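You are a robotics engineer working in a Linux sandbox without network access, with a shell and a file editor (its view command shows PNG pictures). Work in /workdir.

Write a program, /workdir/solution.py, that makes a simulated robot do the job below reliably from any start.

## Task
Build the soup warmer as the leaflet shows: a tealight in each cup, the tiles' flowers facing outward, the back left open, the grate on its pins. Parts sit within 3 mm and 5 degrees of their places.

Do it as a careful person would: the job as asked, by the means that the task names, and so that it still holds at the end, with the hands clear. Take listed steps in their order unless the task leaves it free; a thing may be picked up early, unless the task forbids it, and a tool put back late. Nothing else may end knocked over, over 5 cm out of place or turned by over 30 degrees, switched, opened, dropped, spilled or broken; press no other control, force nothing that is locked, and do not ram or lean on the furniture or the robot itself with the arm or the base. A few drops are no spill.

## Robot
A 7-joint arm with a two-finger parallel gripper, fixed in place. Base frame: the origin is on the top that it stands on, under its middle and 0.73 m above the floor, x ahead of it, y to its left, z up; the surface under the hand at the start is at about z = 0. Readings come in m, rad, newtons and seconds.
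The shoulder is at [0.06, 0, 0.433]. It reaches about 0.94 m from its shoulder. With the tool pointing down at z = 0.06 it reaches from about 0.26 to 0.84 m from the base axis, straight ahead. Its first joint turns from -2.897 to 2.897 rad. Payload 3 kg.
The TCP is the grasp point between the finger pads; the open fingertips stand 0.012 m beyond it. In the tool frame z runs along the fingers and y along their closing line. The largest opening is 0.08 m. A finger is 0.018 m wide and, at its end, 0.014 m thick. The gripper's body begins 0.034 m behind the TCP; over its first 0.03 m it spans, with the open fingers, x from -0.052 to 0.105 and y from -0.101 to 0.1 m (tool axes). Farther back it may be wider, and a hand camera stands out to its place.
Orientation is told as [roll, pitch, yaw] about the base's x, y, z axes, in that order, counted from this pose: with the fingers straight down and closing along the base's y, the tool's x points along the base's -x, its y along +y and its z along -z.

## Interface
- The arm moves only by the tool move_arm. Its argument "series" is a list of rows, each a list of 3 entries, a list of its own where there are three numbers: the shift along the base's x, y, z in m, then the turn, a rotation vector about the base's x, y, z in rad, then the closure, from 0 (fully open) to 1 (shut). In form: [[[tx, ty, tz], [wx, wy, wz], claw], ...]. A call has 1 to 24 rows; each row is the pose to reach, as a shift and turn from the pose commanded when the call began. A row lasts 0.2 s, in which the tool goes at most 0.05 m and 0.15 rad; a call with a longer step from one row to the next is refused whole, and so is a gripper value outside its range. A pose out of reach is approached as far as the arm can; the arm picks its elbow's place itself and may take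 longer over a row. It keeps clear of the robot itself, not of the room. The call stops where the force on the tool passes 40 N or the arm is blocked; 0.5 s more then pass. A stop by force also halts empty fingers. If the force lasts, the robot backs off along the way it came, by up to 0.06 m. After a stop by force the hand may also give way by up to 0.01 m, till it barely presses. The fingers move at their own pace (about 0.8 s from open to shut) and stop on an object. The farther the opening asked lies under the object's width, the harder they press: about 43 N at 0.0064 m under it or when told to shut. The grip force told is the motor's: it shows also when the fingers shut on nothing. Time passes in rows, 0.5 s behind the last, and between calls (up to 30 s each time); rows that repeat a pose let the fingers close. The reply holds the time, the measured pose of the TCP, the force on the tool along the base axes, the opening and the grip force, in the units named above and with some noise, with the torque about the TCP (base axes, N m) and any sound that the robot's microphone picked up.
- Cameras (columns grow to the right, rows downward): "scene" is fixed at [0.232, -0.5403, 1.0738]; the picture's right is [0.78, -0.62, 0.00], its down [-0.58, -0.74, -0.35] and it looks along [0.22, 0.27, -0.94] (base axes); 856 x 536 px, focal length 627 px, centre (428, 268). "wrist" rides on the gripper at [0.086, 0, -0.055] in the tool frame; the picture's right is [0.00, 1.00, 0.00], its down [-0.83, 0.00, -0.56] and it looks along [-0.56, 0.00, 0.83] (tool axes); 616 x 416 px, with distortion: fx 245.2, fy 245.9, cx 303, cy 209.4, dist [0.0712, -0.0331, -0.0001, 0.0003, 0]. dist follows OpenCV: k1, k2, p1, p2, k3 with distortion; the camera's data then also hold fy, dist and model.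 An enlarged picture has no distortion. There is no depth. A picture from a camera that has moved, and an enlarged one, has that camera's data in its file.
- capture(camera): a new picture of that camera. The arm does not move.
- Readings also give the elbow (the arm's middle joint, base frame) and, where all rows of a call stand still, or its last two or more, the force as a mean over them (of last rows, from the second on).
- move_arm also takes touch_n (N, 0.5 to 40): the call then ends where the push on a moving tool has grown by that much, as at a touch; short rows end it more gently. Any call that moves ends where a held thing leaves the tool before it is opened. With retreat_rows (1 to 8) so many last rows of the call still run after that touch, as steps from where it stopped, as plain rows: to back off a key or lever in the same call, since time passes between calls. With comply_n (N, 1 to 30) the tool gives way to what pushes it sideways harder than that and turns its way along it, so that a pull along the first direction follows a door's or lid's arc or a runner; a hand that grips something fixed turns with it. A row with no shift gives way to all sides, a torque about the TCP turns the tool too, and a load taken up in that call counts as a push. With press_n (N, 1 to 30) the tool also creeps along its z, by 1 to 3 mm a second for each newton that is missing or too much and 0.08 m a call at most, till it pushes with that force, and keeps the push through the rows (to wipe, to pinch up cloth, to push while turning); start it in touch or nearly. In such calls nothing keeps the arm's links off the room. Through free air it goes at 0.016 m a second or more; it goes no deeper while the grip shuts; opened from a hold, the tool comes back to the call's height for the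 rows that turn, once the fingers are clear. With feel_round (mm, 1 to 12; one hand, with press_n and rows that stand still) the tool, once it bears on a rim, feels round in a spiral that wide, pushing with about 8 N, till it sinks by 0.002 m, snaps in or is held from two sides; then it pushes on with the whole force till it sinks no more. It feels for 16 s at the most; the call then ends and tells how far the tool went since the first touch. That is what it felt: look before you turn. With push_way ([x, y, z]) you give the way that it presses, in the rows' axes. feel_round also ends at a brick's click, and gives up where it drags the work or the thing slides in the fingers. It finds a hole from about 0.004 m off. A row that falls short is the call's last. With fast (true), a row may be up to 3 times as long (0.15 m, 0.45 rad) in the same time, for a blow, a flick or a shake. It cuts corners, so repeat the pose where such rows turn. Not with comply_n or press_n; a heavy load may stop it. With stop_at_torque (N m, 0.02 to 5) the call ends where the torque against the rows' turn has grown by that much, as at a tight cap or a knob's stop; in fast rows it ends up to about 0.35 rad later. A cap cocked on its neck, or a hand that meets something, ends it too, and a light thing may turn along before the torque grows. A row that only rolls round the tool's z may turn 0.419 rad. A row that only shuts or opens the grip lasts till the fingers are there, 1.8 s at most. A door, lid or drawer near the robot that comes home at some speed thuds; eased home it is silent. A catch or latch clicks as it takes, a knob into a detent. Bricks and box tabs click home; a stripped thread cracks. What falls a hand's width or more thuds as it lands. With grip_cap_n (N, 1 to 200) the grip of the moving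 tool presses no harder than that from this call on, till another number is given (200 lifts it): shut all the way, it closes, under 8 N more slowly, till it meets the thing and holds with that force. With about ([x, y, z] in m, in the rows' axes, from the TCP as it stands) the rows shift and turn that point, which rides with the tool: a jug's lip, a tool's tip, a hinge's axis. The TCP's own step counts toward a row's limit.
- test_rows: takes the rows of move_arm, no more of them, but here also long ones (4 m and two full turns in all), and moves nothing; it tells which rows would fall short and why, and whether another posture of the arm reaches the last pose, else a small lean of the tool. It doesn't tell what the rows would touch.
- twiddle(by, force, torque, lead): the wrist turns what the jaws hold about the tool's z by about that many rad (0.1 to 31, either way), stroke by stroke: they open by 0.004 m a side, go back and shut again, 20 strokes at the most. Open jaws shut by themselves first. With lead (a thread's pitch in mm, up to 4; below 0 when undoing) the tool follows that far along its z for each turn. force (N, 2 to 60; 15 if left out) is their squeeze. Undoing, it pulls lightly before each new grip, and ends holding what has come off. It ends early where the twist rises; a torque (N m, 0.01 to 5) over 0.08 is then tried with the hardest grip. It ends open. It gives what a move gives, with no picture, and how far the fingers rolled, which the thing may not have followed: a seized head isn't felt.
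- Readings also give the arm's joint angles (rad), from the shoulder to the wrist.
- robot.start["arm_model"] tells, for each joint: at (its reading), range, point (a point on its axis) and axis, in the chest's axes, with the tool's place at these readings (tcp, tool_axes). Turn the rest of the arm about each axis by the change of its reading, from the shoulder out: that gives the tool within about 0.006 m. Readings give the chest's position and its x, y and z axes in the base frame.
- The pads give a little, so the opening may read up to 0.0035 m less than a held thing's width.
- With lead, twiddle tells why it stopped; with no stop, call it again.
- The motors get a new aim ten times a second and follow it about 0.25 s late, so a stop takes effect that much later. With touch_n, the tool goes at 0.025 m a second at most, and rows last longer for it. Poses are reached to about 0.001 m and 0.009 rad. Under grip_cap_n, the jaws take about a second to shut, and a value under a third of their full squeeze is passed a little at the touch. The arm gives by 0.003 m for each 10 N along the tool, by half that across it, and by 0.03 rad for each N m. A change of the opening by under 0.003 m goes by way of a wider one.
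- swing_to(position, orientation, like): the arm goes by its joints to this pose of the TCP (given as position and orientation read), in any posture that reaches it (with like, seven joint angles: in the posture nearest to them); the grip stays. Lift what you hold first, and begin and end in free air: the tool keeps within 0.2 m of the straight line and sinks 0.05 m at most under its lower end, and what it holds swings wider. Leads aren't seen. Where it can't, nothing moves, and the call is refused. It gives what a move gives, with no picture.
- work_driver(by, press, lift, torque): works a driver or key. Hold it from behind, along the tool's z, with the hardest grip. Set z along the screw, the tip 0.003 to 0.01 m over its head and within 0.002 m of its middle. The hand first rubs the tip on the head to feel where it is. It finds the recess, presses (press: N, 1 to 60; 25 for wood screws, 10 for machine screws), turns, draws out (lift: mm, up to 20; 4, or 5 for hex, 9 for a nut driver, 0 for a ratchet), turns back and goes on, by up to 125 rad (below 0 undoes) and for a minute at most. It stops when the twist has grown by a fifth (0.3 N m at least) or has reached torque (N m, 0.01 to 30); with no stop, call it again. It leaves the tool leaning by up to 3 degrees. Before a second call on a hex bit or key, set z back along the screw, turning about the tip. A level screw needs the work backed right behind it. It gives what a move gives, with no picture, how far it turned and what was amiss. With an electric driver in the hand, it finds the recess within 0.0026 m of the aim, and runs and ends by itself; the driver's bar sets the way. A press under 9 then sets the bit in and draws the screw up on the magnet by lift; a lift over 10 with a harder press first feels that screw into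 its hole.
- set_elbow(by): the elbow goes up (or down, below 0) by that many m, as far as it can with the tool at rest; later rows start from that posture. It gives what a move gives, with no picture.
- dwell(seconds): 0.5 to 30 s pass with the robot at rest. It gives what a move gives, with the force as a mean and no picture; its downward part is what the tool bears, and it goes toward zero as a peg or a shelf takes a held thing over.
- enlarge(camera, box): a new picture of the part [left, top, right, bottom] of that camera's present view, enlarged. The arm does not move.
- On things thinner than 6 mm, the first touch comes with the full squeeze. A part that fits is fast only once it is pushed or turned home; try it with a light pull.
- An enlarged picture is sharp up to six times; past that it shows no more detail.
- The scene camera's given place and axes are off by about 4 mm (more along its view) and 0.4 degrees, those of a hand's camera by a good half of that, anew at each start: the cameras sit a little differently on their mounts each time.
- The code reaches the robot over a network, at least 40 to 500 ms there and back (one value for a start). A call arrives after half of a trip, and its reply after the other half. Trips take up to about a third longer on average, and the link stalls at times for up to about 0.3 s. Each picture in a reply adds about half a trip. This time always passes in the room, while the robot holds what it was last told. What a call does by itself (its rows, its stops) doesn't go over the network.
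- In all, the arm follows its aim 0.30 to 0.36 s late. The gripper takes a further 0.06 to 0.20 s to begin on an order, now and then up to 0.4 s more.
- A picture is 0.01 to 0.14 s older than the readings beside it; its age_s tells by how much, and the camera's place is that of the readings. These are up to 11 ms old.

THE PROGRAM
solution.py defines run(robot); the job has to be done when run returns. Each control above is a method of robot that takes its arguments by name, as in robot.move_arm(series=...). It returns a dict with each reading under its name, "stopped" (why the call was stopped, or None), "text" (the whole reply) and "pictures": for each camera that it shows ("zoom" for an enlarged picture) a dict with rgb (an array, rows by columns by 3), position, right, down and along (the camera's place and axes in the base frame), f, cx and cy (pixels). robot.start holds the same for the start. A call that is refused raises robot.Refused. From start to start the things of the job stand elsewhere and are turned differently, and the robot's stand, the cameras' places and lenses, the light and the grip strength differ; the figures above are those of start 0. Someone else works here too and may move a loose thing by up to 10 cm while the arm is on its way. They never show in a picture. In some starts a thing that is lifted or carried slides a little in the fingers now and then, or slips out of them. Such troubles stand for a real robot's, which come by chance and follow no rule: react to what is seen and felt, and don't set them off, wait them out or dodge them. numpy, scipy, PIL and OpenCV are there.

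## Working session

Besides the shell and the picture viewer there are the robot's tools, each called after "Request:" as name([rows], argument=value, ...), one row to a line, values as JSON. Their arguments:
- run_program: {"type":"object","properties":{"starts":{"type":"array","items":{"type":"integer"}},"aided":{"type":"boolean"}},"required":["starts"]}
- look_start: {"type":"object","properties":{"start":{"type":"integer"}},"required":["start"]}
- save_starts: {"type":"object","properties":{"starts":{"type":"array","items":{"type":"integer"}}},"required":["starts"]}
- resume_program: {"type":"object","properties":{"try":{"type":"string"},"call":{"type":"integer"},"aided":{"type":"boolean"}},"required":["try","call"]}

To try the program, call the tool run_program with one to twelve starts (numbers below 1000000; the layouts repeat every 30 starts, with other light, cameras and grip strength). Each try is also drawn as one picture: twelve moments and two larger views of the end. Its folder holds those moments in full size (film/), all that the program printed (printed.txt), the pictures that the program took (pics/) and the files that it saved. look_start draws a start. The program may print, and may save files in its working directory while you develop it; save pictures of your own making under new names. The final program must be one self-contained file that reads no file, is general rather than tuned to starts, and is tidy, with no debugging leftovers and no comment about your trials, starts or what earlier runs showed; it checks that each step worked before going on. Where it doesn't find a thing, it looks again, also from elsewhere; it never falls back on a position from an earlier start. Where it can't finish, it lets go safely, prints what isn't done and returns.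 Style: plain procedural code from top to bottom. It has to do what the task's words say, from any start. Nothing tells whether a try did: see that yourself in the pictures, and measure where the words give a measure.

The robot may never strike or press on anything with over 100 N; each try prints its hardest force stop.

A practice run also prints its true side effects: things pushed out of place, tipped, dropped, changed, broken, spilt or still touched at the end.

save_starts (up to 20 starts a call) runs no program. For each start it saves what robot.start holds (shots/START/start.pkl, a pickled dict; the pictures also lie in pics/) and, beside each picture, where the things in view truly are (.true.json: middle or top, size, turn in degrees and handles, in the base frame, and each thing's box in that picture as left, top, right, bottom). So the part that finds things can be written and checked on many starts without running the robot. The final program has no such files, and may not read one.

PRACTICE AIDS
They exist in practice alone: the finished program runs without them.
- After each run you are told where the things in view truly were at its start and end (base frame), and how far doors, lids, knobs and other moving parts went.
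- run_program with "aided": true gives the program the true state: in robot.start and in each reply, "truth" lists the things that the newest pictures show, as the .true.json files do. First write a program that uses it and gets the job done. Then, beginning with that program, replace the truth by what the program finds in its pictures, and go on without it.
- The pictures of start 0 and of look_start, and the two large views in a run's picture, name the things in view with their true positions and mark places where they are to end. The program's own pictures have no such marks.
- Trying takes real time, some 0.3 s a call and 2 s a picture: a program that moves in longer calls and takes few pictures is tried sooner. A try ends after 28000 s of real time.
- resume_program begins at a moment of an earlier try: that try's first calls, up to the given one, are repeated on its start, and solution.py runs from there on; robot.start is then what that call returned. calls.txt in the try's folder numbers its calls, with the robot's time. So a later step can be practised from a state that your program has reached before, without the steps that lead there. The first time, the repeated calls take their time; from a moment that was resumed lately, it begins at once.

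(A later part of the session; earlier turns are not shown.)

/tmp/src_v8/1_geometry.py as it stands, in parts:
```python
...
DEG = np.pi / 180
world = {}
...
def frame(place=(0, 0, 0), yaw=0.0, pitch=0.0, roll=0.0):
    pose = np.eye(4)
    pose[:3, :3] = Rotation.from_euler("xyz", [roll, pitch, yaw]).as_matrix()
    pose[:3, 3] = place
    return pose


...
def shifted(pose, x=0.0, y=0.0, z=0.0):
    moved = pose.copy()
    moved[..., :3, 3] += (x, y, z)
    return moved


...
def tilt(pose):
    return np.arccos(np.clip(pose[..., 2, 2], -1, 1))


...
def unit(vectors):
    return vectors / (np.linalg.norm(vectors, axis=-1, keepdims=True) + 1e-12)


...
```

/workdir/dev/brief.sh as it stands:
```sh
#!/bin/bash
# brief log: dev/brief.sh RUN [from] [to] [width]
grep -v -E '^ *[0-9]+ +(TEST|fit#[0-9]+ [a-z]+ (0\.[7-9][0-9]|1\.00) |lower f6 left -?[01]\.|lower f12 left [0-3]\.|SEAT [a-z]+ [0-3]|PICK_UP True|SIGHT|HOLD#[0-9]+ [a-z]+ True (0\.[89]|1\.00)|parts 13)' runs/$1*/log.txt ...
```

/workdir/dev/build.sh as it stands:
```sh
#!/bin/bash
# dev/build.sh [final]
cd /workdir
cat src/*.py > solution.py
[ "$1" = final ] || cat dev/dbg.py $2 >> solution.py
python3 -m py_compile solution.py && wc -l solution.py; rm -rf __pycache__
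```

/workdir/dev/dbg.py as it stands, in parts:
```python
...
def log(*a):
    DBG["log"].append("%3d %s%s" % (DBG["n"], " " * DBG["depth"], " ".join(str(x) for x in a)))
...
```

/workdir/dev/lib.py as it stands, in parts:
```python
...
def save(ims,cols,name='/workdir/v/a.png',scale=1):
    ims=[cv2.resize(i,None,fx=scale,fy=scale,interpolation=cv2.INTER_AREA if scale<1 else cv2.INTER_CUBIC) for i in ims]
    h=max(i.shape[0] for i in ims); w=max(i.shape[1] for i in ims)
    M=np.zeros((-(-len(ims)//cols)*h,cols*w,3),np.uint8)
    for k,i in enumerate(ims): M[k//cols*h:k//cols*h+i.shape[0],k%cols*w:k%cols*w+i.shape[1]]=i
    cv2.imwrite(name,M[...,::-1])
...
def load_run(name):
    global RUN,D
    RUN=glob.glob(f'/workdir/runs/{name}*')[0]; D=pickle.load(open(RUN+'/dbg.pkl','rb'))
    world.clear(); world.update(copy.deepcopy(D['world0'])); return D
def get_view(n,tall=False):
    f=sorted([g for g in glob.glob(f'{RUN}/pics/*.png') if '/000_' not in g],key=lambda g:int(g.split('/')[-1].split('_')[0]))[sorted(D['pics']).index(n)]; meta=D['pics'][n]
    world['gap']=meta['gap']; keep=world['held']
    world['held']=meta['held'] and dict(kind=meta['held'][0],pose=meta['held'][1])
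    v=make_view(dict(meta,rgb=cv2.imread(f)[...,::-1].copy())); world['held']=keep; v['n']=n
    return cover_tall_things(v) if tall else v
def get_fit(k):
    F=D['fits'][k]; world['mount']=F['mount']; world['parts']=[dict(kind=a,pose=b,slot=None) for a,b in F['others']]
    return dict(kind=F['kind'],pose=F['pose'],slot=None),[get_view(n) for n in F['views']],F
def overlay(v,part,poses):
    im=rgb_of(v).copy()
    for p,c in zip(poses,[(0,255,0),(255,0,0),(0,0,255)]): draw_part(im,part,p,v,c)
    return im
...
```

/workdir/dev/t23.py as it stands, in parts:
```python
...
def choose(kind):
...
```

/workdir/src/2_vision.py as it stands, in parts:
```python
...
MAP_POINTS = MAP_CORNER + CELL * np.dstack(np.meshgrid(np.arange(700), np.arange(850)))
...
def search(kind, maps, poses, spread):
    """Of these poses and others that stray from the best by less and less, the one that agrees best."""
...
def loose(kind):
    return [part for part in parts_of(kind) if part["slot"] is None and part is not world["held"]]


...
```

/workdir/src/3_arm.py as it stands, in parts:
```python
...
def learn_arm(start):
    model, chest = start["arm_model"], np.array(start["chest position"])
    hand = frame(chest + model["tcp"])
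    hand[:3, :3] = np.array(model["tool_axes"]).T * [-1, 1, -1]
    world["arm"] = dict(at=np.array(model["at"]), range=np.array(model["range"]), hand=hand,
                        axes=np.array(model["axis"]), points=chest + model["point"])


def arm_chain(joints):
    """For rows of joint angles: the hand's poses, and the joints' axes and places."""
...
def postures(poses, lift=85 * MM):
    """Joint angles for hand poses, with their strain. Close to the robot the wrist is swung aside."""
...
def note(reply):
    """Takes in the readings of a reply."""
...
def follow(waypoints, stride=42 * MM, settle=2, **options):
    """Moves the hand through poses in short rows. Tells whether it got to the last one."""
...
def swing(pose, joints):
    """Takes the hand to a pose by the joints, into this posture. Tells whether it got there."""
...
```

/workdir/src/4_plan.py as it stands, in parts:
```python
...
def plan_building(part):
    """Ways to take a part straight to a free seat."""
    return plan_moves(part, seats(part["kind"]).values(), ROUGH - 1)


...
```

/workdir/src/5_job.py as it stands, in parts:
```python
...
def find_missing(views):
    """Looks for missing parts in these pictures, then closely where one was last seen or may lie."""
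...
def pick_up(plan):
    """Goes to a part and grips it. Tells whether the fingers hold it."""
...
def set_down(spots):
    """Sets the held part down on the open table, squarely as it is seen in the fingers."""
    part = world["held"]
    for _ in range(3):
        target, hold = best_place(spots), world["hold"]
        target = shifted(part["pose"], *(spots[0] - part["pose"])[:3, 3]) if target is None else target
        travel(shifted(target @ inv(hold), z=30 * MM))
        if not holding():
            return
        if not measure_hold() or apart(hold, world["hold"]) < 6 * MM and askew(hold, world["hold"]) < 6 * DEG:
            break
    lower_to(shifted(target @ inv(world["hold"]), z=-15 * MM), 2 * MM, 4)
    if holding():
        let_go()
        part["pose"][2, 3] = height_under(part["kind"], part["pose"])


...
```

```bash
cd /workdir && python - <<'E'
import pickle,glob,numpy as np
for f in ['/workdir/runs/010_start13/dbg.pkl','/workdir/runs/021_start172/dbg.pkl']:
    D=pickle.load(open(f,'rb')); tr=D.get('tr') or {}
    last=None
    for k in sorted(tr):
        for t in tr[k] or []:
            if 'base' in t['name'] and (last is None or np.linalg.norm(np.array(t['centre'])-last)>0.002):
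                print(f[-20:],k,t['name'],t['centre']); last=np.array(t['centre'])
E
cat > dev/t25.py <<'E'
exec(open('/workdir/dev/lib.py').read())
load_run('022_start203')
ims=[]
for k in (197,201):
    part,V,F=get_fit(k); ims.append(overlay(V[0],part,[F['out'][0]]))
for n in (238,240): ims.append(overlay(get_view(n),part,[F['out'][0]]))
save(ims,2)
E
python dev/t25.py
```

```text
/010_start13/dbg.pkl 2 warmer base [0.491, 0.148, 0.011]
/010_start13/dbg.pkl 20 bread board base [0.48, 0.155, -0.259]
/010_start13/dbg.pkl 24 warmer base [0.491, 0.148, 0.011]
/010_start13/dbg.pkl 24 bread board base [0.48, 0.155, -0.259]
/010_start13/dbg.pkl 27 warmer base [0.491, 0.148, 0.011]
/010_start13/dbg.pkl 27 bread board base [0.48, 0.155, -0.259]
/010_start13/dbg.pkl 31 warmer base [0.491, 0.148, 0.011]
/010_start13/dbg.pkl 37 bread board base [0.48, 0.155, -0.259]
/010_start13/dbg.pkl 38 warmer base [0.491, 0.148, 0.011]
/010_start13/dbg.pkl 38 bread board base [0.48, 0.155, -0.259]
/010_start13/dbg.pkl 40 warmer base [0.491, 0.148, 0.011]
/010_start13/dbg.pkl 40 bread board base [0.48, 0.155, -0.259]
/010_start13/dbg.pkl 43 warmer base [0.491, 0.148, 0.011]
/010_start13/dbg.pkl 43 bread board base [0.48, 0.155, -0.259]
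/010_start13/dbg.pkl 46 warmer base [0.491, 0.148, 0.011]
/010_start13/dbg.pkl 52 bread board base [0.48, 0.155, -0.259]
/010_start13/dbg.pkl 53 warmer base [0.491, 0.148, 0.011]
/010_start13/dbg.pkl 53 bread board base [0.48, 0.155, -0.259]
/010_start13/dbg.pkl 55 warmer base [0.491, 0.148, 0.011]
/010_start13/dbg.pkl 55 bread board base [0.48, 0.155, -0.259]
/010_start13/dbg.pkl 58 warmer base [0.491, 0.148, 0.011]
/010_start13/dbg.pkl 58 bread board base [0.48, 0.155, -0.259]
/010_start13/dbg.pkl 61 warmer base [0.491, 0.148, 0.011]
/010_start13/dbg.pkl 94 bread board base [0.48, 0.155, -0.259]
/010_start13/dbg.pkl 95 warmer base [0.491, 0.148, 0.011]
/010_start13/dbg.pkl 95 bread board base [0.48, 0.155, -0.259]
/010_start13/dbg.pkl 97 warmer base [0.491, 0.148, 0.011]
/010_start13/dbg.pkl 97 bread board base [0.48, 0.155, -0.259]
/010_start13/dbg.pkl 100 warmer base [0.491, 0.148, 0.011]
/010_start13/dbg.pkl 100 bread board base [0.48, 0.155, -0.259]
/010_start13/dbg.pkl 114 warmer base [0.491, 0.148, 0.011]
021_start172/dbg.pkl 3 warmer base [0.38, 0.3, 0.011]
021_start172/dbg.pkl 37 bread board base [0.38, 0.155, -0.259]
021_start172/dbg.pkl 40 warmer base [0.379, 0.299, 0.011]
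021_start172/dbg.pkl 40 bread board base [0.38, 0.155, -0.259]
021_start172/dbg.pkl 42 warmer base [0.379, 0.299, 0.011]
021_start172/dbg.pkl 114 bread board base [0.38, 0.155, -0.259]
021_start172/dbg.pkl 116 warmer base [0.379, 0.299, 0.011]
021_start172/dbg.pkl 116 bread board base [0.38, 0.155, -0.259]
021_start172/dbg.pkl 122 warmer base [0.379, 0.299, 0.011]
021_start172/dbg.pkl 138 bread board base [0.38, 0.155, -0.259]
021_start172/dbg.pkl 139 warmer base [0.379, 0.299, 0.011]
021_start172/dbg.pkl 139 bread board base [0.38, 0.155, -0.259]
021_start172/dbg.pkl 141 warmer base [0.379, 0.299, 0.011]
021_start172/dbg.pkl 141 bread board base [0.38, 0.155, -0.259]
021_start172/dbg.pkl 144 warmer base [0.379, 0.299, 0.011]
021_start172/dbg.pkl 144 bread board base [0.38, 0.155, -0.259]
021_start172/dbg.pkl 146 warmer base [0.379, 0.299, 0.011]
021_start172/dbg.pkl 146 bread board base [0.38, 0.155, -0.259]
021_start172/dbg.pkl 148 warmer base [0.379, 0.299, 0.011]
021_start172/dbg.pkl 148 bread board base [0.38, 0.155, -0.259]
021_start172/dbg.pkl 154 warmer base [0.379, 0.299, 0.011]
```

View /workdir/v/a.png

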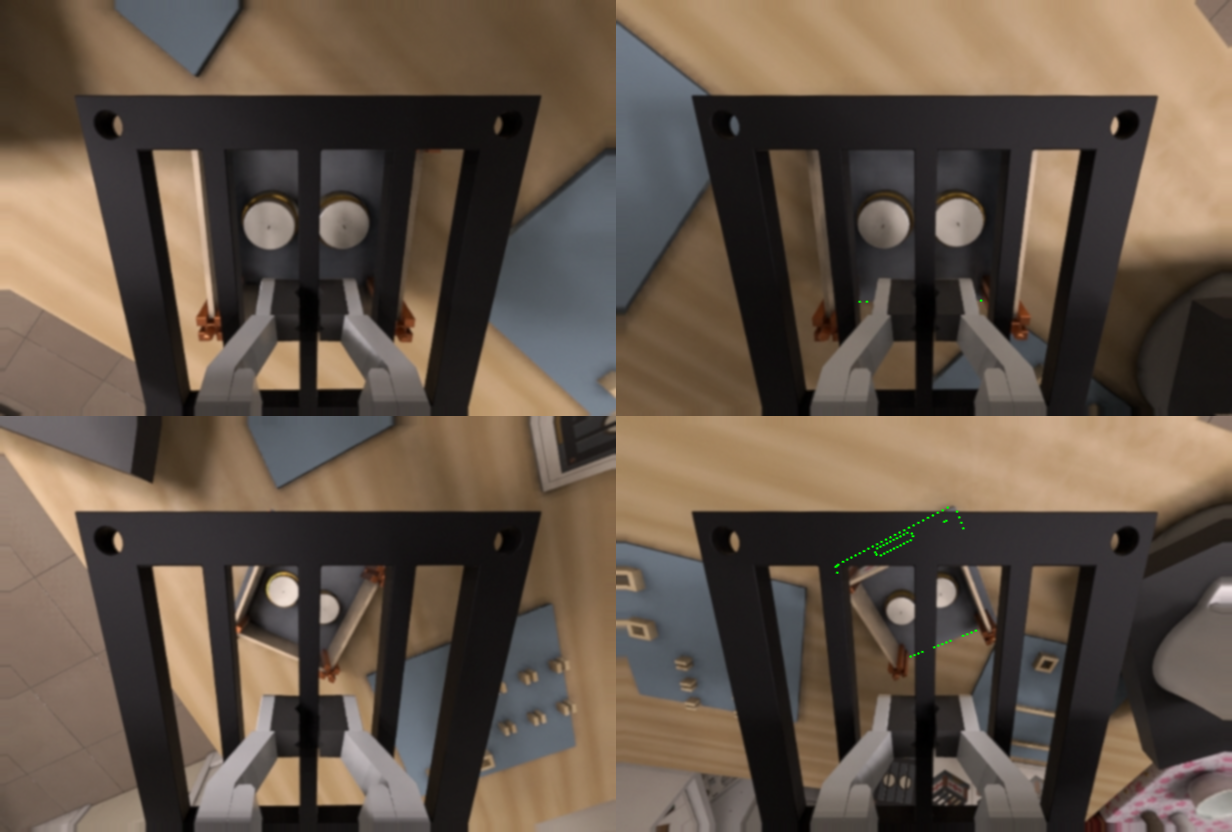

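```bash
cd /workdir && cat > dev/t24.py <<'E'
exec(open('/workdir/dev/lib.py').read())
import re,ast
np.set_printoptions(precision=2,suppress=True)
def stats(q0,q1):
    H,ax,pts=arm_chain(np.linspace(q0,q1,41)); P=H[:,:3,3]
    line=np.linspace(P[0],P[-1],200)
    z=H[:,:3,2]; zl=unit(np.linspace(z[0],z[-1],41))
    dev=np.arccos(np.clip((z*zl).sum(1),-1,1)).max()/DEG
    rad=np.linalg.norm(P[:,:2]-[0.06,0],axis=1).min()
    return np.array([min(P[0,2],P[-1,2])-P[:,2].min(), np.linalg.norm(P[:,None]-line,axis=2).min(1).max(), dev, tilt(H).max()/DEG, rad])
rows=[]
for run in sorted(glob.glob('/workdir/runs/02[12]_*')):
    load_run(run.split('/')[-1]); M=D['moves']
    for (n0,k0,r0),(n,k,r) in zip(M,M[1:]):
        if 'like' in k:
            held=r['grip_force']>10
            s=stats(np.array(r0['joint angles']),np.array(r['joint angles']))
            if s[2]>25: print('ok ',run[-12:],n,'held' if held else '    ',s,np.array(r0['joint angles']),np.array(r['joint angles']), r['t']-r0['t'])
    for l in open(run+'/log.txt'):
        if 'REFUSED swing' in l:
            n=int(l.split()[0]); pos=ast.literal_eval(re.search(r"'position': (\[.*?\])",l).group(1)); ori=ast.literal_eval(re.search(r"'orientation': (\[.*?\])",l).group(1))
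            r0=[m for m in M if m[0]<n][-1][2]; q0=np.array(r0['joint angles'])
            goal=frame(pos,*ori[::-1]); j,s=postures(goal[None],0.01)
            print('REF',run[-12:],n,stats(q0,j[0]),q0,j[0])
E
python dev/t24.py | grep -v start190 | head -50
```

```text
ok  021_start176 163 held [ 0.    0.08 33.   56.23  0.13] [-0.22  0.11 -0.01  2.9   0.03  1.12  0.  ] [ 0.78  0.27 -0.31  2.79 -1.81  0.87 -0.1 ] 3.599999999999966
ok  021_start176 172      [ 0.01  0.04 31.98 56.66  0.35] [ 0.77  0.36 -0.28  2.75 -1.85  0.89 -0.  ] [-0.42  0.57  0.03  1.99  0.03  0.56 -1.2 ] 8.5
ok  021_start178 237 held [ 0.    0.02 38.02 64.83  0.4 ] [ 0.18  0.66  0.07  1.71 -0.02  0.99 -3.02] [ 0.81 -0.02  0.06  2.86 -2.13  0.95 -0.28] 5.100000000000023
ok  021_start178 243      [ 0.    0.07 34.15 64.76  0.35] [ 0.8   0.27  0.09  2.78 -2.22  1.09 -0.1 ] [ 0.41  0.05  0.15  2.62  0.02  0.5  -2.6 ] 4.400000000000091
ok  022_start188 141      [ 0.02  0.15 26.37 26.01  0.17] [-0.41  0.24  0.08  2.68  0.25  0.65  0.16] [ 1.42  0.48 -0.88  2.71 -2.54 -0.53 -0.81] 8.699999999999989
ok  022_start188 146      [ 0.03  0.14 36.97 44.85  0.17] [ 1.32  0.54 -0.78  2.7  -2.47 -0.48 -0.89] [ 0.54  0.02 -0.13  2.94  0.33  0.95  0.09] 4.699999999999989
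REF 022_start197 170 [ 0.02  0.07 12.53 12.    0.2 ] [ 0.73  0.41 -0.56  2.75 -2.22 -0.38 -0.51] [-0.28  0.47  0.33  2.43  0.21  0.16 -1.24]
ok  022_start201 201      [ 0.02  0.1  27.47 46.06  0.57] [-1.5   0.98  0.91  1.64  2.86 -0.57 -3.17] [-1.09  0.26  0.27  2.21  0.87  0.64 -0.85] 4.5
REF 022_start201 164 [ 0.05  0.15 35.38 26.99  0.23] [-1.32  0.69  1.47  2.67  2.68 -0.57 -1.41] [-1.46 -0.51  1.08  2.93  0.62  1.06 -0.26]
REF 022_start201 169 [ 0.02  0.14 29.57 25.83  0.23] [-1.51  0.53  1.13  2.45  2.88 -0.57 -2.6 ] [-0.52 -0.07 -0.01  2.96  0.16  0.7   0.09]
REF 022_start201 174 [ 0.02  0.12 31.57 25.9   0.23] [-1.38  0.52  0.83  2.4   2.88 -0.57 -2.76] [-0.52 -0.06 -0.01  2.96  0.16  0.69  0.09]
REF 022_start201 179 [ 0.02  0.12 31.57 25.96  0.23] [-1.38  0.53  0.82  2.39  2.87 -0.57 -2.78] [-0.52 -0.06 -0.    2.96  0.16  0.69  0.09]
REF 022_start201 184 [ 0.02  0.12 31.46 25.92  0.23] [-1.38  0.52  0.82  2.39  2.87 -0.57 -2.78] [-0.52 -0.06 -0.    2.96  0.16  0.69  0.09]
REF 022_start201 189 [ 0.02  0.12 31.71 25.88  0.23] [-1.38  0.52  0.81  2.39  2.88 -0.57 -2.78] [-0.52 -0.06 -0.01  2.96  0.16  0.69  0.09]
REF 022_start201 194 [ 0.03  0.1  46.15 35.64  0.3 ] [-1.39  0.52  0.82  2.39  2.88 -0.57 -2.78] [-0.78  0.51  0.    2.02  0.    1.06  0.  ]
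REF 022_start201 323 [ 0.    0.09 29.89 30.49  0.31] [-0.24  0.24 -0.16  2.71 -2.53  0.14 -0.25] [-0.38 -0.27 -0.03  2.8   0.19  0.9   0.39]
REF 022_start201 332 [ 0.    0.09 30.01 30.65  0.3 ] [-0.25  0.24 -0.15  2.72 -2.53  0.15 -0.24] [-0.38 -0.27 -0.03  2.8   0.19  0.9   0.39]
REF 022_start201 341 [ 0.    0.09 29.97 30.57  0.3 ] [-0.25  0.24 -0.15  2.72 -2.53  0.15 -0.25] [-0.38 -0.27 -0.03  2.8   0.19  0.9   0.39]
REF 022_start201 350 [ 0.    0.09 30.04 30.67  0.3 ] [-0.24  0.24 -0.15  2.72 -2.54  0.15 -0.24] [-0.38 -0.27 -0.03  2.8   0.19  0.9   0.39]
REF 022_start201 359 [ 0.    0.09 30.43 30.93  0.3 ] [-0.27  0.23 -0.12  2.72 -2.55  0.15 -0.22] [-0.38 -0.27 -0.03  2.8   0.19  0.9   0.39]
ok  022_start206 157 held [ 0.    0.08 33.14 56.28  0.13] [-0.21  0.11 -0.02  2.9   0.03  1.12  0.01] [ 0.77  0.27 -0.31  2.79 -1.82  0.87 -0.09] 3.5
ok  022_start206 166      [ 0.01  0.03 31.85 56.75  0.34] [ 0.76  0.36 -0.27  2.75 -1.85  0.89 -0.02] [-0.43  0.57  0.04  1.99  0.02  0.57 -1.2 ] 9.0
```

```bash
cd /workdir && cp -r src /tmp/src_v9 && cat > /tmp/x.py <<'E'
def _run(robot):
    empty = np.zeros(MAP_POINTS.shape[:2], np.float32)
    world.update(robot=robot, parts=[], lost=[], held=None, hold=None, claw=0.0, mount=np.eye(4))
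    note(robot.start); learn_arm(robot.start)
    def go(q):
        q=np.array(q,float); ok=swing(arm_chain(q[None])[0][0], q); return ok
    def legs(q,n):
        return [go(x) for x in np.linspace(world["joints"],q,n+1)[1:]]
    cases=[([0.73,0.41,-0.56,2.75,-2.22,-0.38,-0.51],[-0.28,0.47,0.33,2.43,0.21,0.16,-1.24]),
           ([-1.32,0.69,1.47,2.67,2.68,-0.56,-1.41],[-1.46,-0.51,1.08,2.93,0.62,1.06,-0.26]),
           ([-1.38,0.52,0.83,2.4,2.85,-0.56,-2.76],[-0.52,-0.06,-0.01,2.96,0.16,0.69,0.09]),
           ([-0.24,0.24,-0.16,2.71,-2.53,0.14,-0.25],[-0.38,-0.27,-0.03,2.8,0.19,0.9,0.39])]
    for a,b in cases:
        a=np.array(a); b=np.array(b); a[1]-=0.15; b[1]-=0.15
        print("to flip", legs(a,1) , end=" ")
        if np.abs(world["joints"]-a).max()>0.3: print("legs",legs(a,4), end=" ")
        print(world["joints"], "back", legs(b,1), end=" ")
        if np.abs(world["joints"]-b).max()>0.3: print("2 legs",legs(b,2), end=" ")
        if np.abs(world["joints"]-b).max()>0.3: print("4 legs",legs(b,4), end=" ")
        print(world["joints"])
E
dev/build.sh debug /tmp/x.py
```

```text
1880 solution.py
```

Request:
run_program(starts=[201], aided=true)

```text
start 201: the program ran to its end; ended at 36 s after 8 calls; force stops 0; side effects: none; picture: runs/023_start201/film.png
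truly, at the start (base frame, m): warmer base middle [0.351, -0.099, 0.011], turned 47.0 degrees; candle cup middle [0.491, -0.299, 0.009], turned 41.0 degrees; tealight middle [0.576, -0.159, 0.016], turned -45.0 degrees; candle cup middle [0.583, -0.272, 0.017], turned -45.0 degrees; tealight middle [0.653, -0.289, 0.016], turned -51.0 degrees; grooved post middle [0.541, -0.231, 0.045], turned 147.0 degrees; grooved post middle [0.762, -0.306, 0.037], turned 10.0 degrees; grooved post middle [0.276, 0.088, 0.045], turned 114.0 degrees; grooved post middle [0.312, 0.025, 0.037], turned -4.0 degrees; flowered tile middle [0.676, -0.179, 0.033], turned -45.0 degrees; flowered tile middle [0.709, -0.147, 0.033], turned -45.0 degrees; flowered tile middle [0.741, -0.114, 0.033], turned -45.0 degrees; pot grate middle [0.298, 0.209, 0.021], turned -43.0 degrees; leaflet middle [0.519, 0.295, 0.133], turned -45.0 degrees; parts board middle [0.26, 0.182, 0.011], turned -43.0 degrees
truly, at the end (base frame, m): warmer base middle [0.351, -0.099, 0.011], turned 47.0 degrees; candle cup middle [0.491, -0.299, 0.009], turned 41.0 degrees; tealight middle [0.576, -0.159, 0.016], turned -45.0 degrees; candle cup middle [0.583, -0.272, 0.017], turned -45.0 degrees; tealight middle [0.653, -0.289, 0.016], turned -51.0 degrees; grooved post middle [0.541, -0.231, 0.045], turned 147.0 degrees; grooved post middle [0.762, -0.306, 0.037], turned 10.0 degrees; grooved post middle [0.276, 0.088, 0.045], turned 114.0 degrees; grooved post middle [0.312, 0.025, 0.037], turned -4.0 degrees; flowered tile middle [0.676, -0.179, 0.033], turned -45.0 degrees; flowered tile middle [0.709, -0.147, 0.033], turned -45.0 degrees; flowered tile middle [0.741, -0.114, 0.033], turned -45.0 degrees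; pot grate middle [0.298, 0.209, 0.021], turned -43.0 degrees; parts board middle [0.651, -0.205, 0.011], turned -45.0 degrees; parts board middle [0.26, 0.182, 0.011], turned -43.0 degrees
to flip [np.True_] [ 0.7   0.26 -0.54  2.75 -2.23 -0.38 -0.51] back [np.True_] [-0.31  0.32  0.35  2.43  0.17  0.16 -1.21]
to flip [np.True_] [-1.33  0.58  1.5   2.68  2.61 -0.57 -1.33] back [np.True_] [-1.51 -0.72  1.14  2.92  0.68  1.1  -0.31]
to flip [np.True_] [-1.42  0.39  0.89  2.4   2.81 -0.57 -2.71] back [np.True_] [-0.53 -0.21  0.    2.96  0.16  0.69  0.09]
to flip [np.True_] [-0.3   0.09 -0.1   2.71 -2.53  0.15 -0.25] back [np.True_] [-0.37 -0.42 -0.04  2.8   0.18  0.9   0.4 ]
```

```bash
cd /workdir && cat > /tmp/x.py <<'E'
def build():
    def go(q):
        q=np.array(q,float); ok=swing(arm_chain(q[None])[0][0], q); return bool(ok)
    def legs(q,n):
        return [go(x) for x in np.linspace(world["joints"],q,n+1)[1:]]
    cases=[([0.73,0.41,-0.56,2.75,-2.22,-0.38,-0.51],[-0.28,0.47,0.33,2.43,0.21,0.16,-1.24]),
           ([-1.32,0.69,1.47,2.67,2.68,-0.56,-1.41],[-1.46,-0.51,1.08,2.93,0.62,1.06,-0.26]),
           ([-1.38,0.52,0.83,2.4,2.85,-0.56,-2.76],[-0.52,-0.06,-0.01,2.96,0.16,0.69,0.09]),
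           ([-0.24,0.24,-0.16,2.71,-2.53,0.14,-0.25],[-0.38,-0.27,-0.03,2.8,0.19,0.9,0.39])]
    for rep in range(2):
      for a,b in cases:
        a=np.array(a); b=np.array(b); a[1]-=0.15*rep; b[1]-=0.15*rep
        print("to flip", legs(a,1) , end=" ")
        if np.abs(world["joints"]-a).max()>0.3: print("2 legs",legs(a,2), end=" ")
        if np.abs(world["joints"]-a).max()>0.3: print("4 legs",legs(a,4), end=" ")
        print("back", legs(b,1), end=" ")
        if np.abs(world["joints"]-b).max()>0.3: print("2 legs",legs(b,2), end=" ")
        if np.abs(world["joints"]-b).max()>0.3: print("4 legs",legs(b,4), end=" ")
        print(world["joints"], world["gap"])
      if rep==0:
        part=max(loose("post"),key=lambda p:p["pose"][0,3]*(p["pose"][0,3]<0.6))
        print(pick_up(min(plan_building(part),key=lambda p:p["cost"])))
        follow([shifted(world["hand"],z=0.15)])
E
dev/build.sh debug /tmp/x.py
```

```text
1883 solution.py
```

Request:
run_program(starts=[201], aided=true)

```text
start 201: the program ran to its end; ended at 141 s after 43 calls; force stops 0; side effects: none; picture: runs/024_start201/film.png
truly, at the start (base frame, m): warmer base middle [0.351, -0.099, 0.011], turned 47.0 degrees; candle cup middle [0.491, -0.299, 0.009], turned 41.0 degrees; tealight middle [0.576, -0.159, 0.016], turned -45.0 degrees; candle cup middle [0.583, -0.272, 0.017], turned -45.0 degrees; tealight middle [0.653, -0.289, 0.016], turned -51.0 degrees; grooved post middle [0.541, -0.231, 0.045], turned 147.0 degrees; grooved post middle [0.762, -0.306, 0.037], turned 10.0 degrees; grooved post middle [0.276, 0.088, 0.045], turned 114.0 degrees; grooved post middle [0.312, 0.025, 0.037], turned -4.0 degrees; flowered tile middle [0.676, -0.179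, 0.033], turned -45.0 degrees; flowered tile middle [0.709, -0.147, 0.033], turned -45.0 degrees; flowered tile middle [0.741, -0.114, 0.033], turned -45.0 degrees; pot grate middle [0.298, 0.209, 0.021], turned -43.0 degrees; leaflet middle [0.519, 0.295, 0.133], turned -45.0 degrees; parts board middle [0.26, 0.182, 0.011], turned -43.0 degrees
truly, at the end (base frame, m): warmer base middle [0.351, -0.099, 0.011], turned 47.0 degrees; candle cup middle [0.491, -0.299, 0.009], turned 41.0 degrees; tealight middle [0.576, -0.159, 0.016], turned -45.0 degrees; candle cup middle [0.583, -0.272, 0.017], turned -45.0 degrees; tealight middle [0.653, -0.289, 0.016], turned -51.0 degrees; grooved post middle [0.541, -0.231, 0.045], turned 147.0 degrees; grooved post middle [0.762, -0.306, 0.037], turned 10.0 degrees; grooved post middle [0.276, 0.088, 0.045], turned 114.0 degrees; grooved post middle [0.312, 0.025, 0.037], turned -4.0 degrees; flowered tile middle [0.676, -0.179, 0.033], turned -45.0 degrees; flowered tile middle [0.709, -0.147, 0.033], turned -45.0 degrees; flowered tile middle [0.741, -0.114, 0.033], turned -45.0 degrees; pot grate middle [0.298, 0.209, 0.021], turned -43.0 degrees
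to flip [True] back [True] [-0.28  0.47  0.33  2.43  0.21  0.16 -1.24] 0.0801
to flip [True] back [True] [-1.42 -0.48  1.03  2.94  0.59  1.04 -0.24] 0.0801
to flip [True] back [True] [-0.5  -0.06 -0.03  2.96  0.16  0.69  0.09] 0.0801
to flip [True] back [True] [-0.35 -0.27 -0.07  2.8   0.18  0.9   0.4 ] 0.0801
False
to flip [True] back [True] [-0.3   0.32  0.35  2.43  0.18  0.16 -1.22] 0.0315
to flip [True] back [True] [-1.51 -0.72  1.14  2.92  0.68  1.1  -0.31] 0.0315
to flip [True] back [True] [-0.52 -0.21 -0.01  2.96  0.16  0.69  0.09] 0.0315
to flip [True] back [True] [-0.38 -0.42 -0.03  2.8   0.19  0.9   0.39] 0.0315
Not done: 2 of 2 cups are not in place.
Not done: 2 of 2 tealights are not in place.
Not done: 4 of 4 posts are not in place.
Not done: 3 of 3 tiles are not in place.
Not done: 1 of 1 grates are not in place.
```

```bash
cd /workdir && tail -25 runs/024_start201/log.txt | grep -v 'fit#' | cut -c1-200; python - <<'E'
s=open('/tmp/x.py').read()
s=s.replace('''        part=max(loose("post"),key=lambda p:p["pose"][0,3]*(p["pose"][0,3]<0.6))
        print(pick_up(min(plan_building(part),key=lambda p:p["cost"])))
''','''        while not world["held"]:
            if world["lost"]: find_missing([])
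            print(pick_up(choose("post")))
''').replace("      for a,b in cases:","      for a,b in cases[:4*min(rep,1)]:").replace("range(2)","range(3)").replace("0.15*rep","0.15*(rep-1)")
open('/tmp/x.py','w').write(s)
E
dev/build.sh debug /tmp/x.py
```

```text
  0  SURVEY
 23 mount [-0.66 1.45 0.89 | 0.0 0.1 -0.2]
 23 parts 13 baE(-0.2 0.4 0.0 y-0 t0) grE(0.3 -0.3 -0.6 y-0 t0) poE(0.8 0.4 -0.4 y-0 t0) poE(0.0 0.3 -0.5 y-2 t0) poE(0.4 0.3 3.8 y-36 t0) poE(-0.1 0.4 -0.0 y1 t0) cuE(0.9 -0.5 0.1 y0 t0) cuE(1.4 0.5 
 33   LOCATE post 1.15 (543.9 -233.1 48.9 y15.8 t0.1) E(2.9 -2.1 3.9 y-41 t0)
 33   LOSE post (541.4 -230.7 48.8 y20.5 t0.1)
 33  SIGHT False gap 80.1
 33 PICK_UP False gap 80.1
 43 END cpu 21 t 141
1884 solution.py
```

Request:
run_program(starts=[201], aided=true)

```text
start 201: the program ran to its end; ended at 223 s after 149 calls; force stops 0; side effects: warmer post is still touched; picture: runs/025_start201/film.png
truly, at the start (base frame, m): warmer base middle [0.351, -0.099, 0.011], turned 47.0 degrees; candle cup middle [0.491, -0.299, 0.009], turned 41.0 degrees; tealight middle [0.576, -0.159, 0.016], turned -45.0 degrees; candle cup middle [0.583, -0.272, 0.017], turned -45.0 degrees; tealight middle [0.653, -0.289, 0.016], turned -51.0 degrees; grooved post middle [0.541, -0.231, 0.045], turned 147.0 degrees; grooved post middle [0.762, -0.306, 0.037], turned 10.0 degrees; grooved post middle [0.276, 0.088, 0.045], turned 114.0 degrees; grooved post middle [0.312, 0.025, 0.037], turned -4.0 degrees; flowered tile middle [0.676, -0.179, 0.033], turned -45.0 degrees; flowered tile middle [0.709, -0.147, 0.033], turned -45.0 degrees; flowered tile middle [0.741, -0.114, 0.033], turned -45.0 degrees; pot grate middle [0.298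, 0.209, 0.021], turned -43.0 degrees; leaflet middle [0.519, 0.295, 0.133], turned -45.0 degrees; parts board middle [0.26, 0.182, 0.011], turned -43.0 degrees
truly, at the end (base frame, m): warmer base middle [0.351, -0.099, 0.011], turned 47.0 degrees; candle cup middle [0.491, -0.299, 0.009], turned 41.0 degrees; tealight middle [0.576, -0.159, 0.016], turned -45.0 degrees; candle cup middle [0.583, -0.272, 0.017], turned -45.0 degrees; tealight middle [0.653, -0.289, 0.016], turned -51.0 degrees; grooved post middle [0.541, -0.231, 0.045], turned 147.0 degrees; grooved post middle [0.372, -0.107, 0.398], turned -143.0 degrees; grooved post middle [0.272, 0.061, 0.018], turned -1.0 degrees; grooved post middle [0.312, 0.025, 0.037], turned -4.0 degrees; flowered tile middle [0.676, -0.179, 0.033], turned -45.0 degrees; flowered tile middle [0.709, -0.147, 0.033], turned -45.0 degrees; flowered tile middle [0.741, -0.114, 0.033], turned -45.0 degrees; pot grate middle [0.298, 0.209, 0.021], turned -43.0 degrees
False
True
to flip [False] 2 legs [True, False] 4 legs [True, True, True, True] back [False] 2 legs [False, False] 4 legs [True, True, True, True] [-0.28  0.47  0.33  2.43  0.21  0.16 -1.24] 0.0197
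to flip [False] 2 legs [True, False] 4 legs [True, True, True, True] back [False] 2 legs [False, False] 4 legs [True, True, True, True] [-1.43 -0.48  1.04  2.93  0.59  1.04 -0.23] 0.0197
to flip [False] 2 legs [True, False] 4 legs [True, True, True, True] back [False] 2 legs [False, False] 4 legs [True, False, False, False] [-1.22  0.4   0.69  2.56  2.08 -0.26 -1.94] 0.0197
to flip [False] 2 legs [False, False] 4 legs [False, False, False, False] back [False] 2 legs [False, False] 4 legs [True, True, True, True] [-0.38 -0.27 -0.03  2.8   0.19  0.9   0.38] 0.0197
to flip [False] 2 legs [True, False] 4 legs [True, True, True, True] back [False] 2 legs [False, False] 4 legs [True, True, True, True] [-0.29  0.32  0.34  2.43  0.19  0.16 -1.23] 0.0197
to flip [False] 2 legs [False, False] 4 legs [True, True, True, True] back [False] 2 legs [False, False] 4 legs [True, True, True, True] [-1.45 -0.64  1.06  2.93  0.6   1.05 -0.24] 0.0197
to flip [False] 2 legs [True, False] 4 legs [True, True, True, True] back [False] 2 legs [False, False] 4 legs [True, False, False, False] [-1.15  0.23  0.61  2.53  2.18 -0.25 -2.04] 0.0197
to flip [False] 2 legs [False, False] 4 legs [False, False, False, False] back [False] 2 legs [False, False] 4 legs [True, True, True, True] [-0.39 -0.42 -0.02  2.8   0.2   0.9   0.38] 0.0197
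Not done: 2 of 2 cups are not in place.
Not done: 2 of 2 tealights are not in place.
Not done: 4 of 4 posts are not in place.
Not done: 3 of 3 tiles are not in place.
Not done: 1 of 1 grates are not in place.
```

```bash
cd /workdir && dev/brief.sh 022_start188 193 214 160 | head -40; grep -E '^(19[3-9]|20[0-9]|21[0-3]) ' runs/022_start188/log.txt | cut -c1-170; grep -E '^(19[89]|20[0-9]) ' runs/022_start193/log.txt | cut -c1-170;  grep -E '^(18[5-9]|19[0-6]) ' runs/022_start208/log.txt | cut -c1-170
```

```text
201 INSERT False gap 3.9
206 INSERT False gap 3.9
213 MOVE {'touch_n': 12} z62.3 F [-2.5, 0.8, 1.1] gap 0.0039 stopped in row 14: touch
213 lower f12 left 5.8 off [ 1.31 -0.69] 0.5
193    fit#89 tile 0.97 [0.04 0.01 -0.20 | 0.2 -0.3 0.0] E(0.2 0.0 0.1 y-0 t0)
194  lower f6 left -1.2 off [-1.21  0.06] 0.4
195 PICK_UP True gap 3.9
198  fit#90 base 0.96 [-0.46 0.52 -0.00 | -0.0 -0.0 0.1] E(0.6 -0.1 -0.0 y-0 t0)
199 HOLD#91 tile True 0.92 [-0.46 -0.1  -0.39] [-0.1  -4.53  0.04] E(-0.1 -0.4 -0.1 y-0 t0)
200  lower f6 left 1.3 off [ 0.47 -0.07] 0.4
201  HOLD#92 tile True 0.82 [ 1.02  0.01 -3.42] [-0.01  0.49  0.06] E(0.4 0.9 -3.4 y0 t5)
201 INSERT False gap 3.9
203  fit#93 base 0.96 [0.28 0.03 0.00 | -0.0 -0.0 -0.1] E(0.8 0.1 0.0 y-0 t0)
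204 HOLD#94 tile True 0.86 [0.01 0.01 0.58] [-0.01  1.01  0.  ] E(0.2 0.1 -2.5 y0 t5)
205  lower f6 left -0.8 off [-0.12  0.25] 0.4
206  HOLD#95 tile True 0.89 [-0.5   0.    2.72] [ 0.07  1.47 -0.11] E(-0.3 0.5 -0.1 y-0 t4)
206 INSERT False gap 3.9
208  fit#96 base 0.94 [0.00 -0.03 -0.00 | -0.0 -0.0 0.0] E(0.8 0.1 -0.0 y-0 t0)
209 HOLD#97 tile True 0.93 [ 0.42  0.01 -0.68] [ 0.03  1.69 -0.  ] E(0.4 0.2 -1.1 y-0 t4)
210  lower f6 left -0.3 off [0.57 1.23] 0.2
211  HOLD#98 tile True 0.91 [-0.45  0.01  1.47] [ 0.1  -0.39  0.01] E(-0.4 0.6 0.2 y-0 t0)
213   MOVE {'touch_n': 12} z62.3 F [-2.5, 0.8, 1.1] T [0.01, 0.04, 0.01] gap 0.0039 stopped in row 14: touch
213  lower f12 left 5.8 off [ 1.31 -0.69] 0.5
198 PICK_UP True gap 3.6
201  fit#92 base 0.96 [-0.12 -0.09 0.00 | 0.0 0.0 -0.1] E(-0.4 -0.1 -0.0 y-0 t0)
202 HOLD#93 tile True 0.98 [-1.02 -0.62 -4.05] [ 0.01  7.16 -0.12] E(-0.3 -2.2 -2.7 y-0 t0)
203  lower f6 left -0.1 off [ 0.44 -0.75] 0.3
204  HOLD#94 tile True 0.92 [-3.41 -0.04  2.17] [ 0.04 -0.53 -0.26] E(-0.5 -5.0 -0.7 y-1 t7)
204 INSERT False gap 3.6
206  fit#95 base 0.97 [0.31 0.08 0.00 | 0.0 0.0 0.0] E(-0.3 -0.4 -0.0 y-0 t0)
207 HOLD#96 tile True 0.94 [ 3.87 -0.05  0.66] [-0.02 -8.47  0.16] E(0.4 -1.2 -0.7 y-0 t7)
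209  fit#97 base 0.99 [-0.23 -0.12 -0.00 | -0.0 -0.0 -0.0] E(-0.4 -0.2 -0.0 y-0 t0)
187  fit#92 base 0.97 [-0.43 -0.22 0.00 | 0.0 0.0 -0.0] E(-0.4 -0.2 0.0 y-0 t0)
188 HOLD#93 tile True 0.93 [ 0.28 -0.05  0.13] [ 0.02 -0.53 -0.13] E(-0.5 -0.2 0.2 y-0 t1)
189  lower f6 left -0.8 off [-0.7   0.52] 0.3
190  HOLD#94 tile True 0.93 [-0.69  0.15  2.39] [-0.06 -0.53  0.04] E(-0.2 -1.3 2.8 y0 t0)
190 INSERT False gap 3.9
192  fit#95 base 0.94 [0.10 -0.15 0.00 | 0.0 0.0 0.1] E(-0.3 -0.4 0.0 y0 t0)
193 HOLD#96 tile True 0.96 [ 0.1  -0.03 -0.36] [-0.01  0.06 -0.03] E(-0.3 -1.1 2.2 y0 t0)
194  lower f6 left -0.7 off [-1.03 -1.31] 0.2
195  HOLD#97 tile True 0.98 [ 0.07 -0.03 -0.27] [0.02 0.07 0.03] E(-0.5 -1.2 2.3 y0 t1)
```

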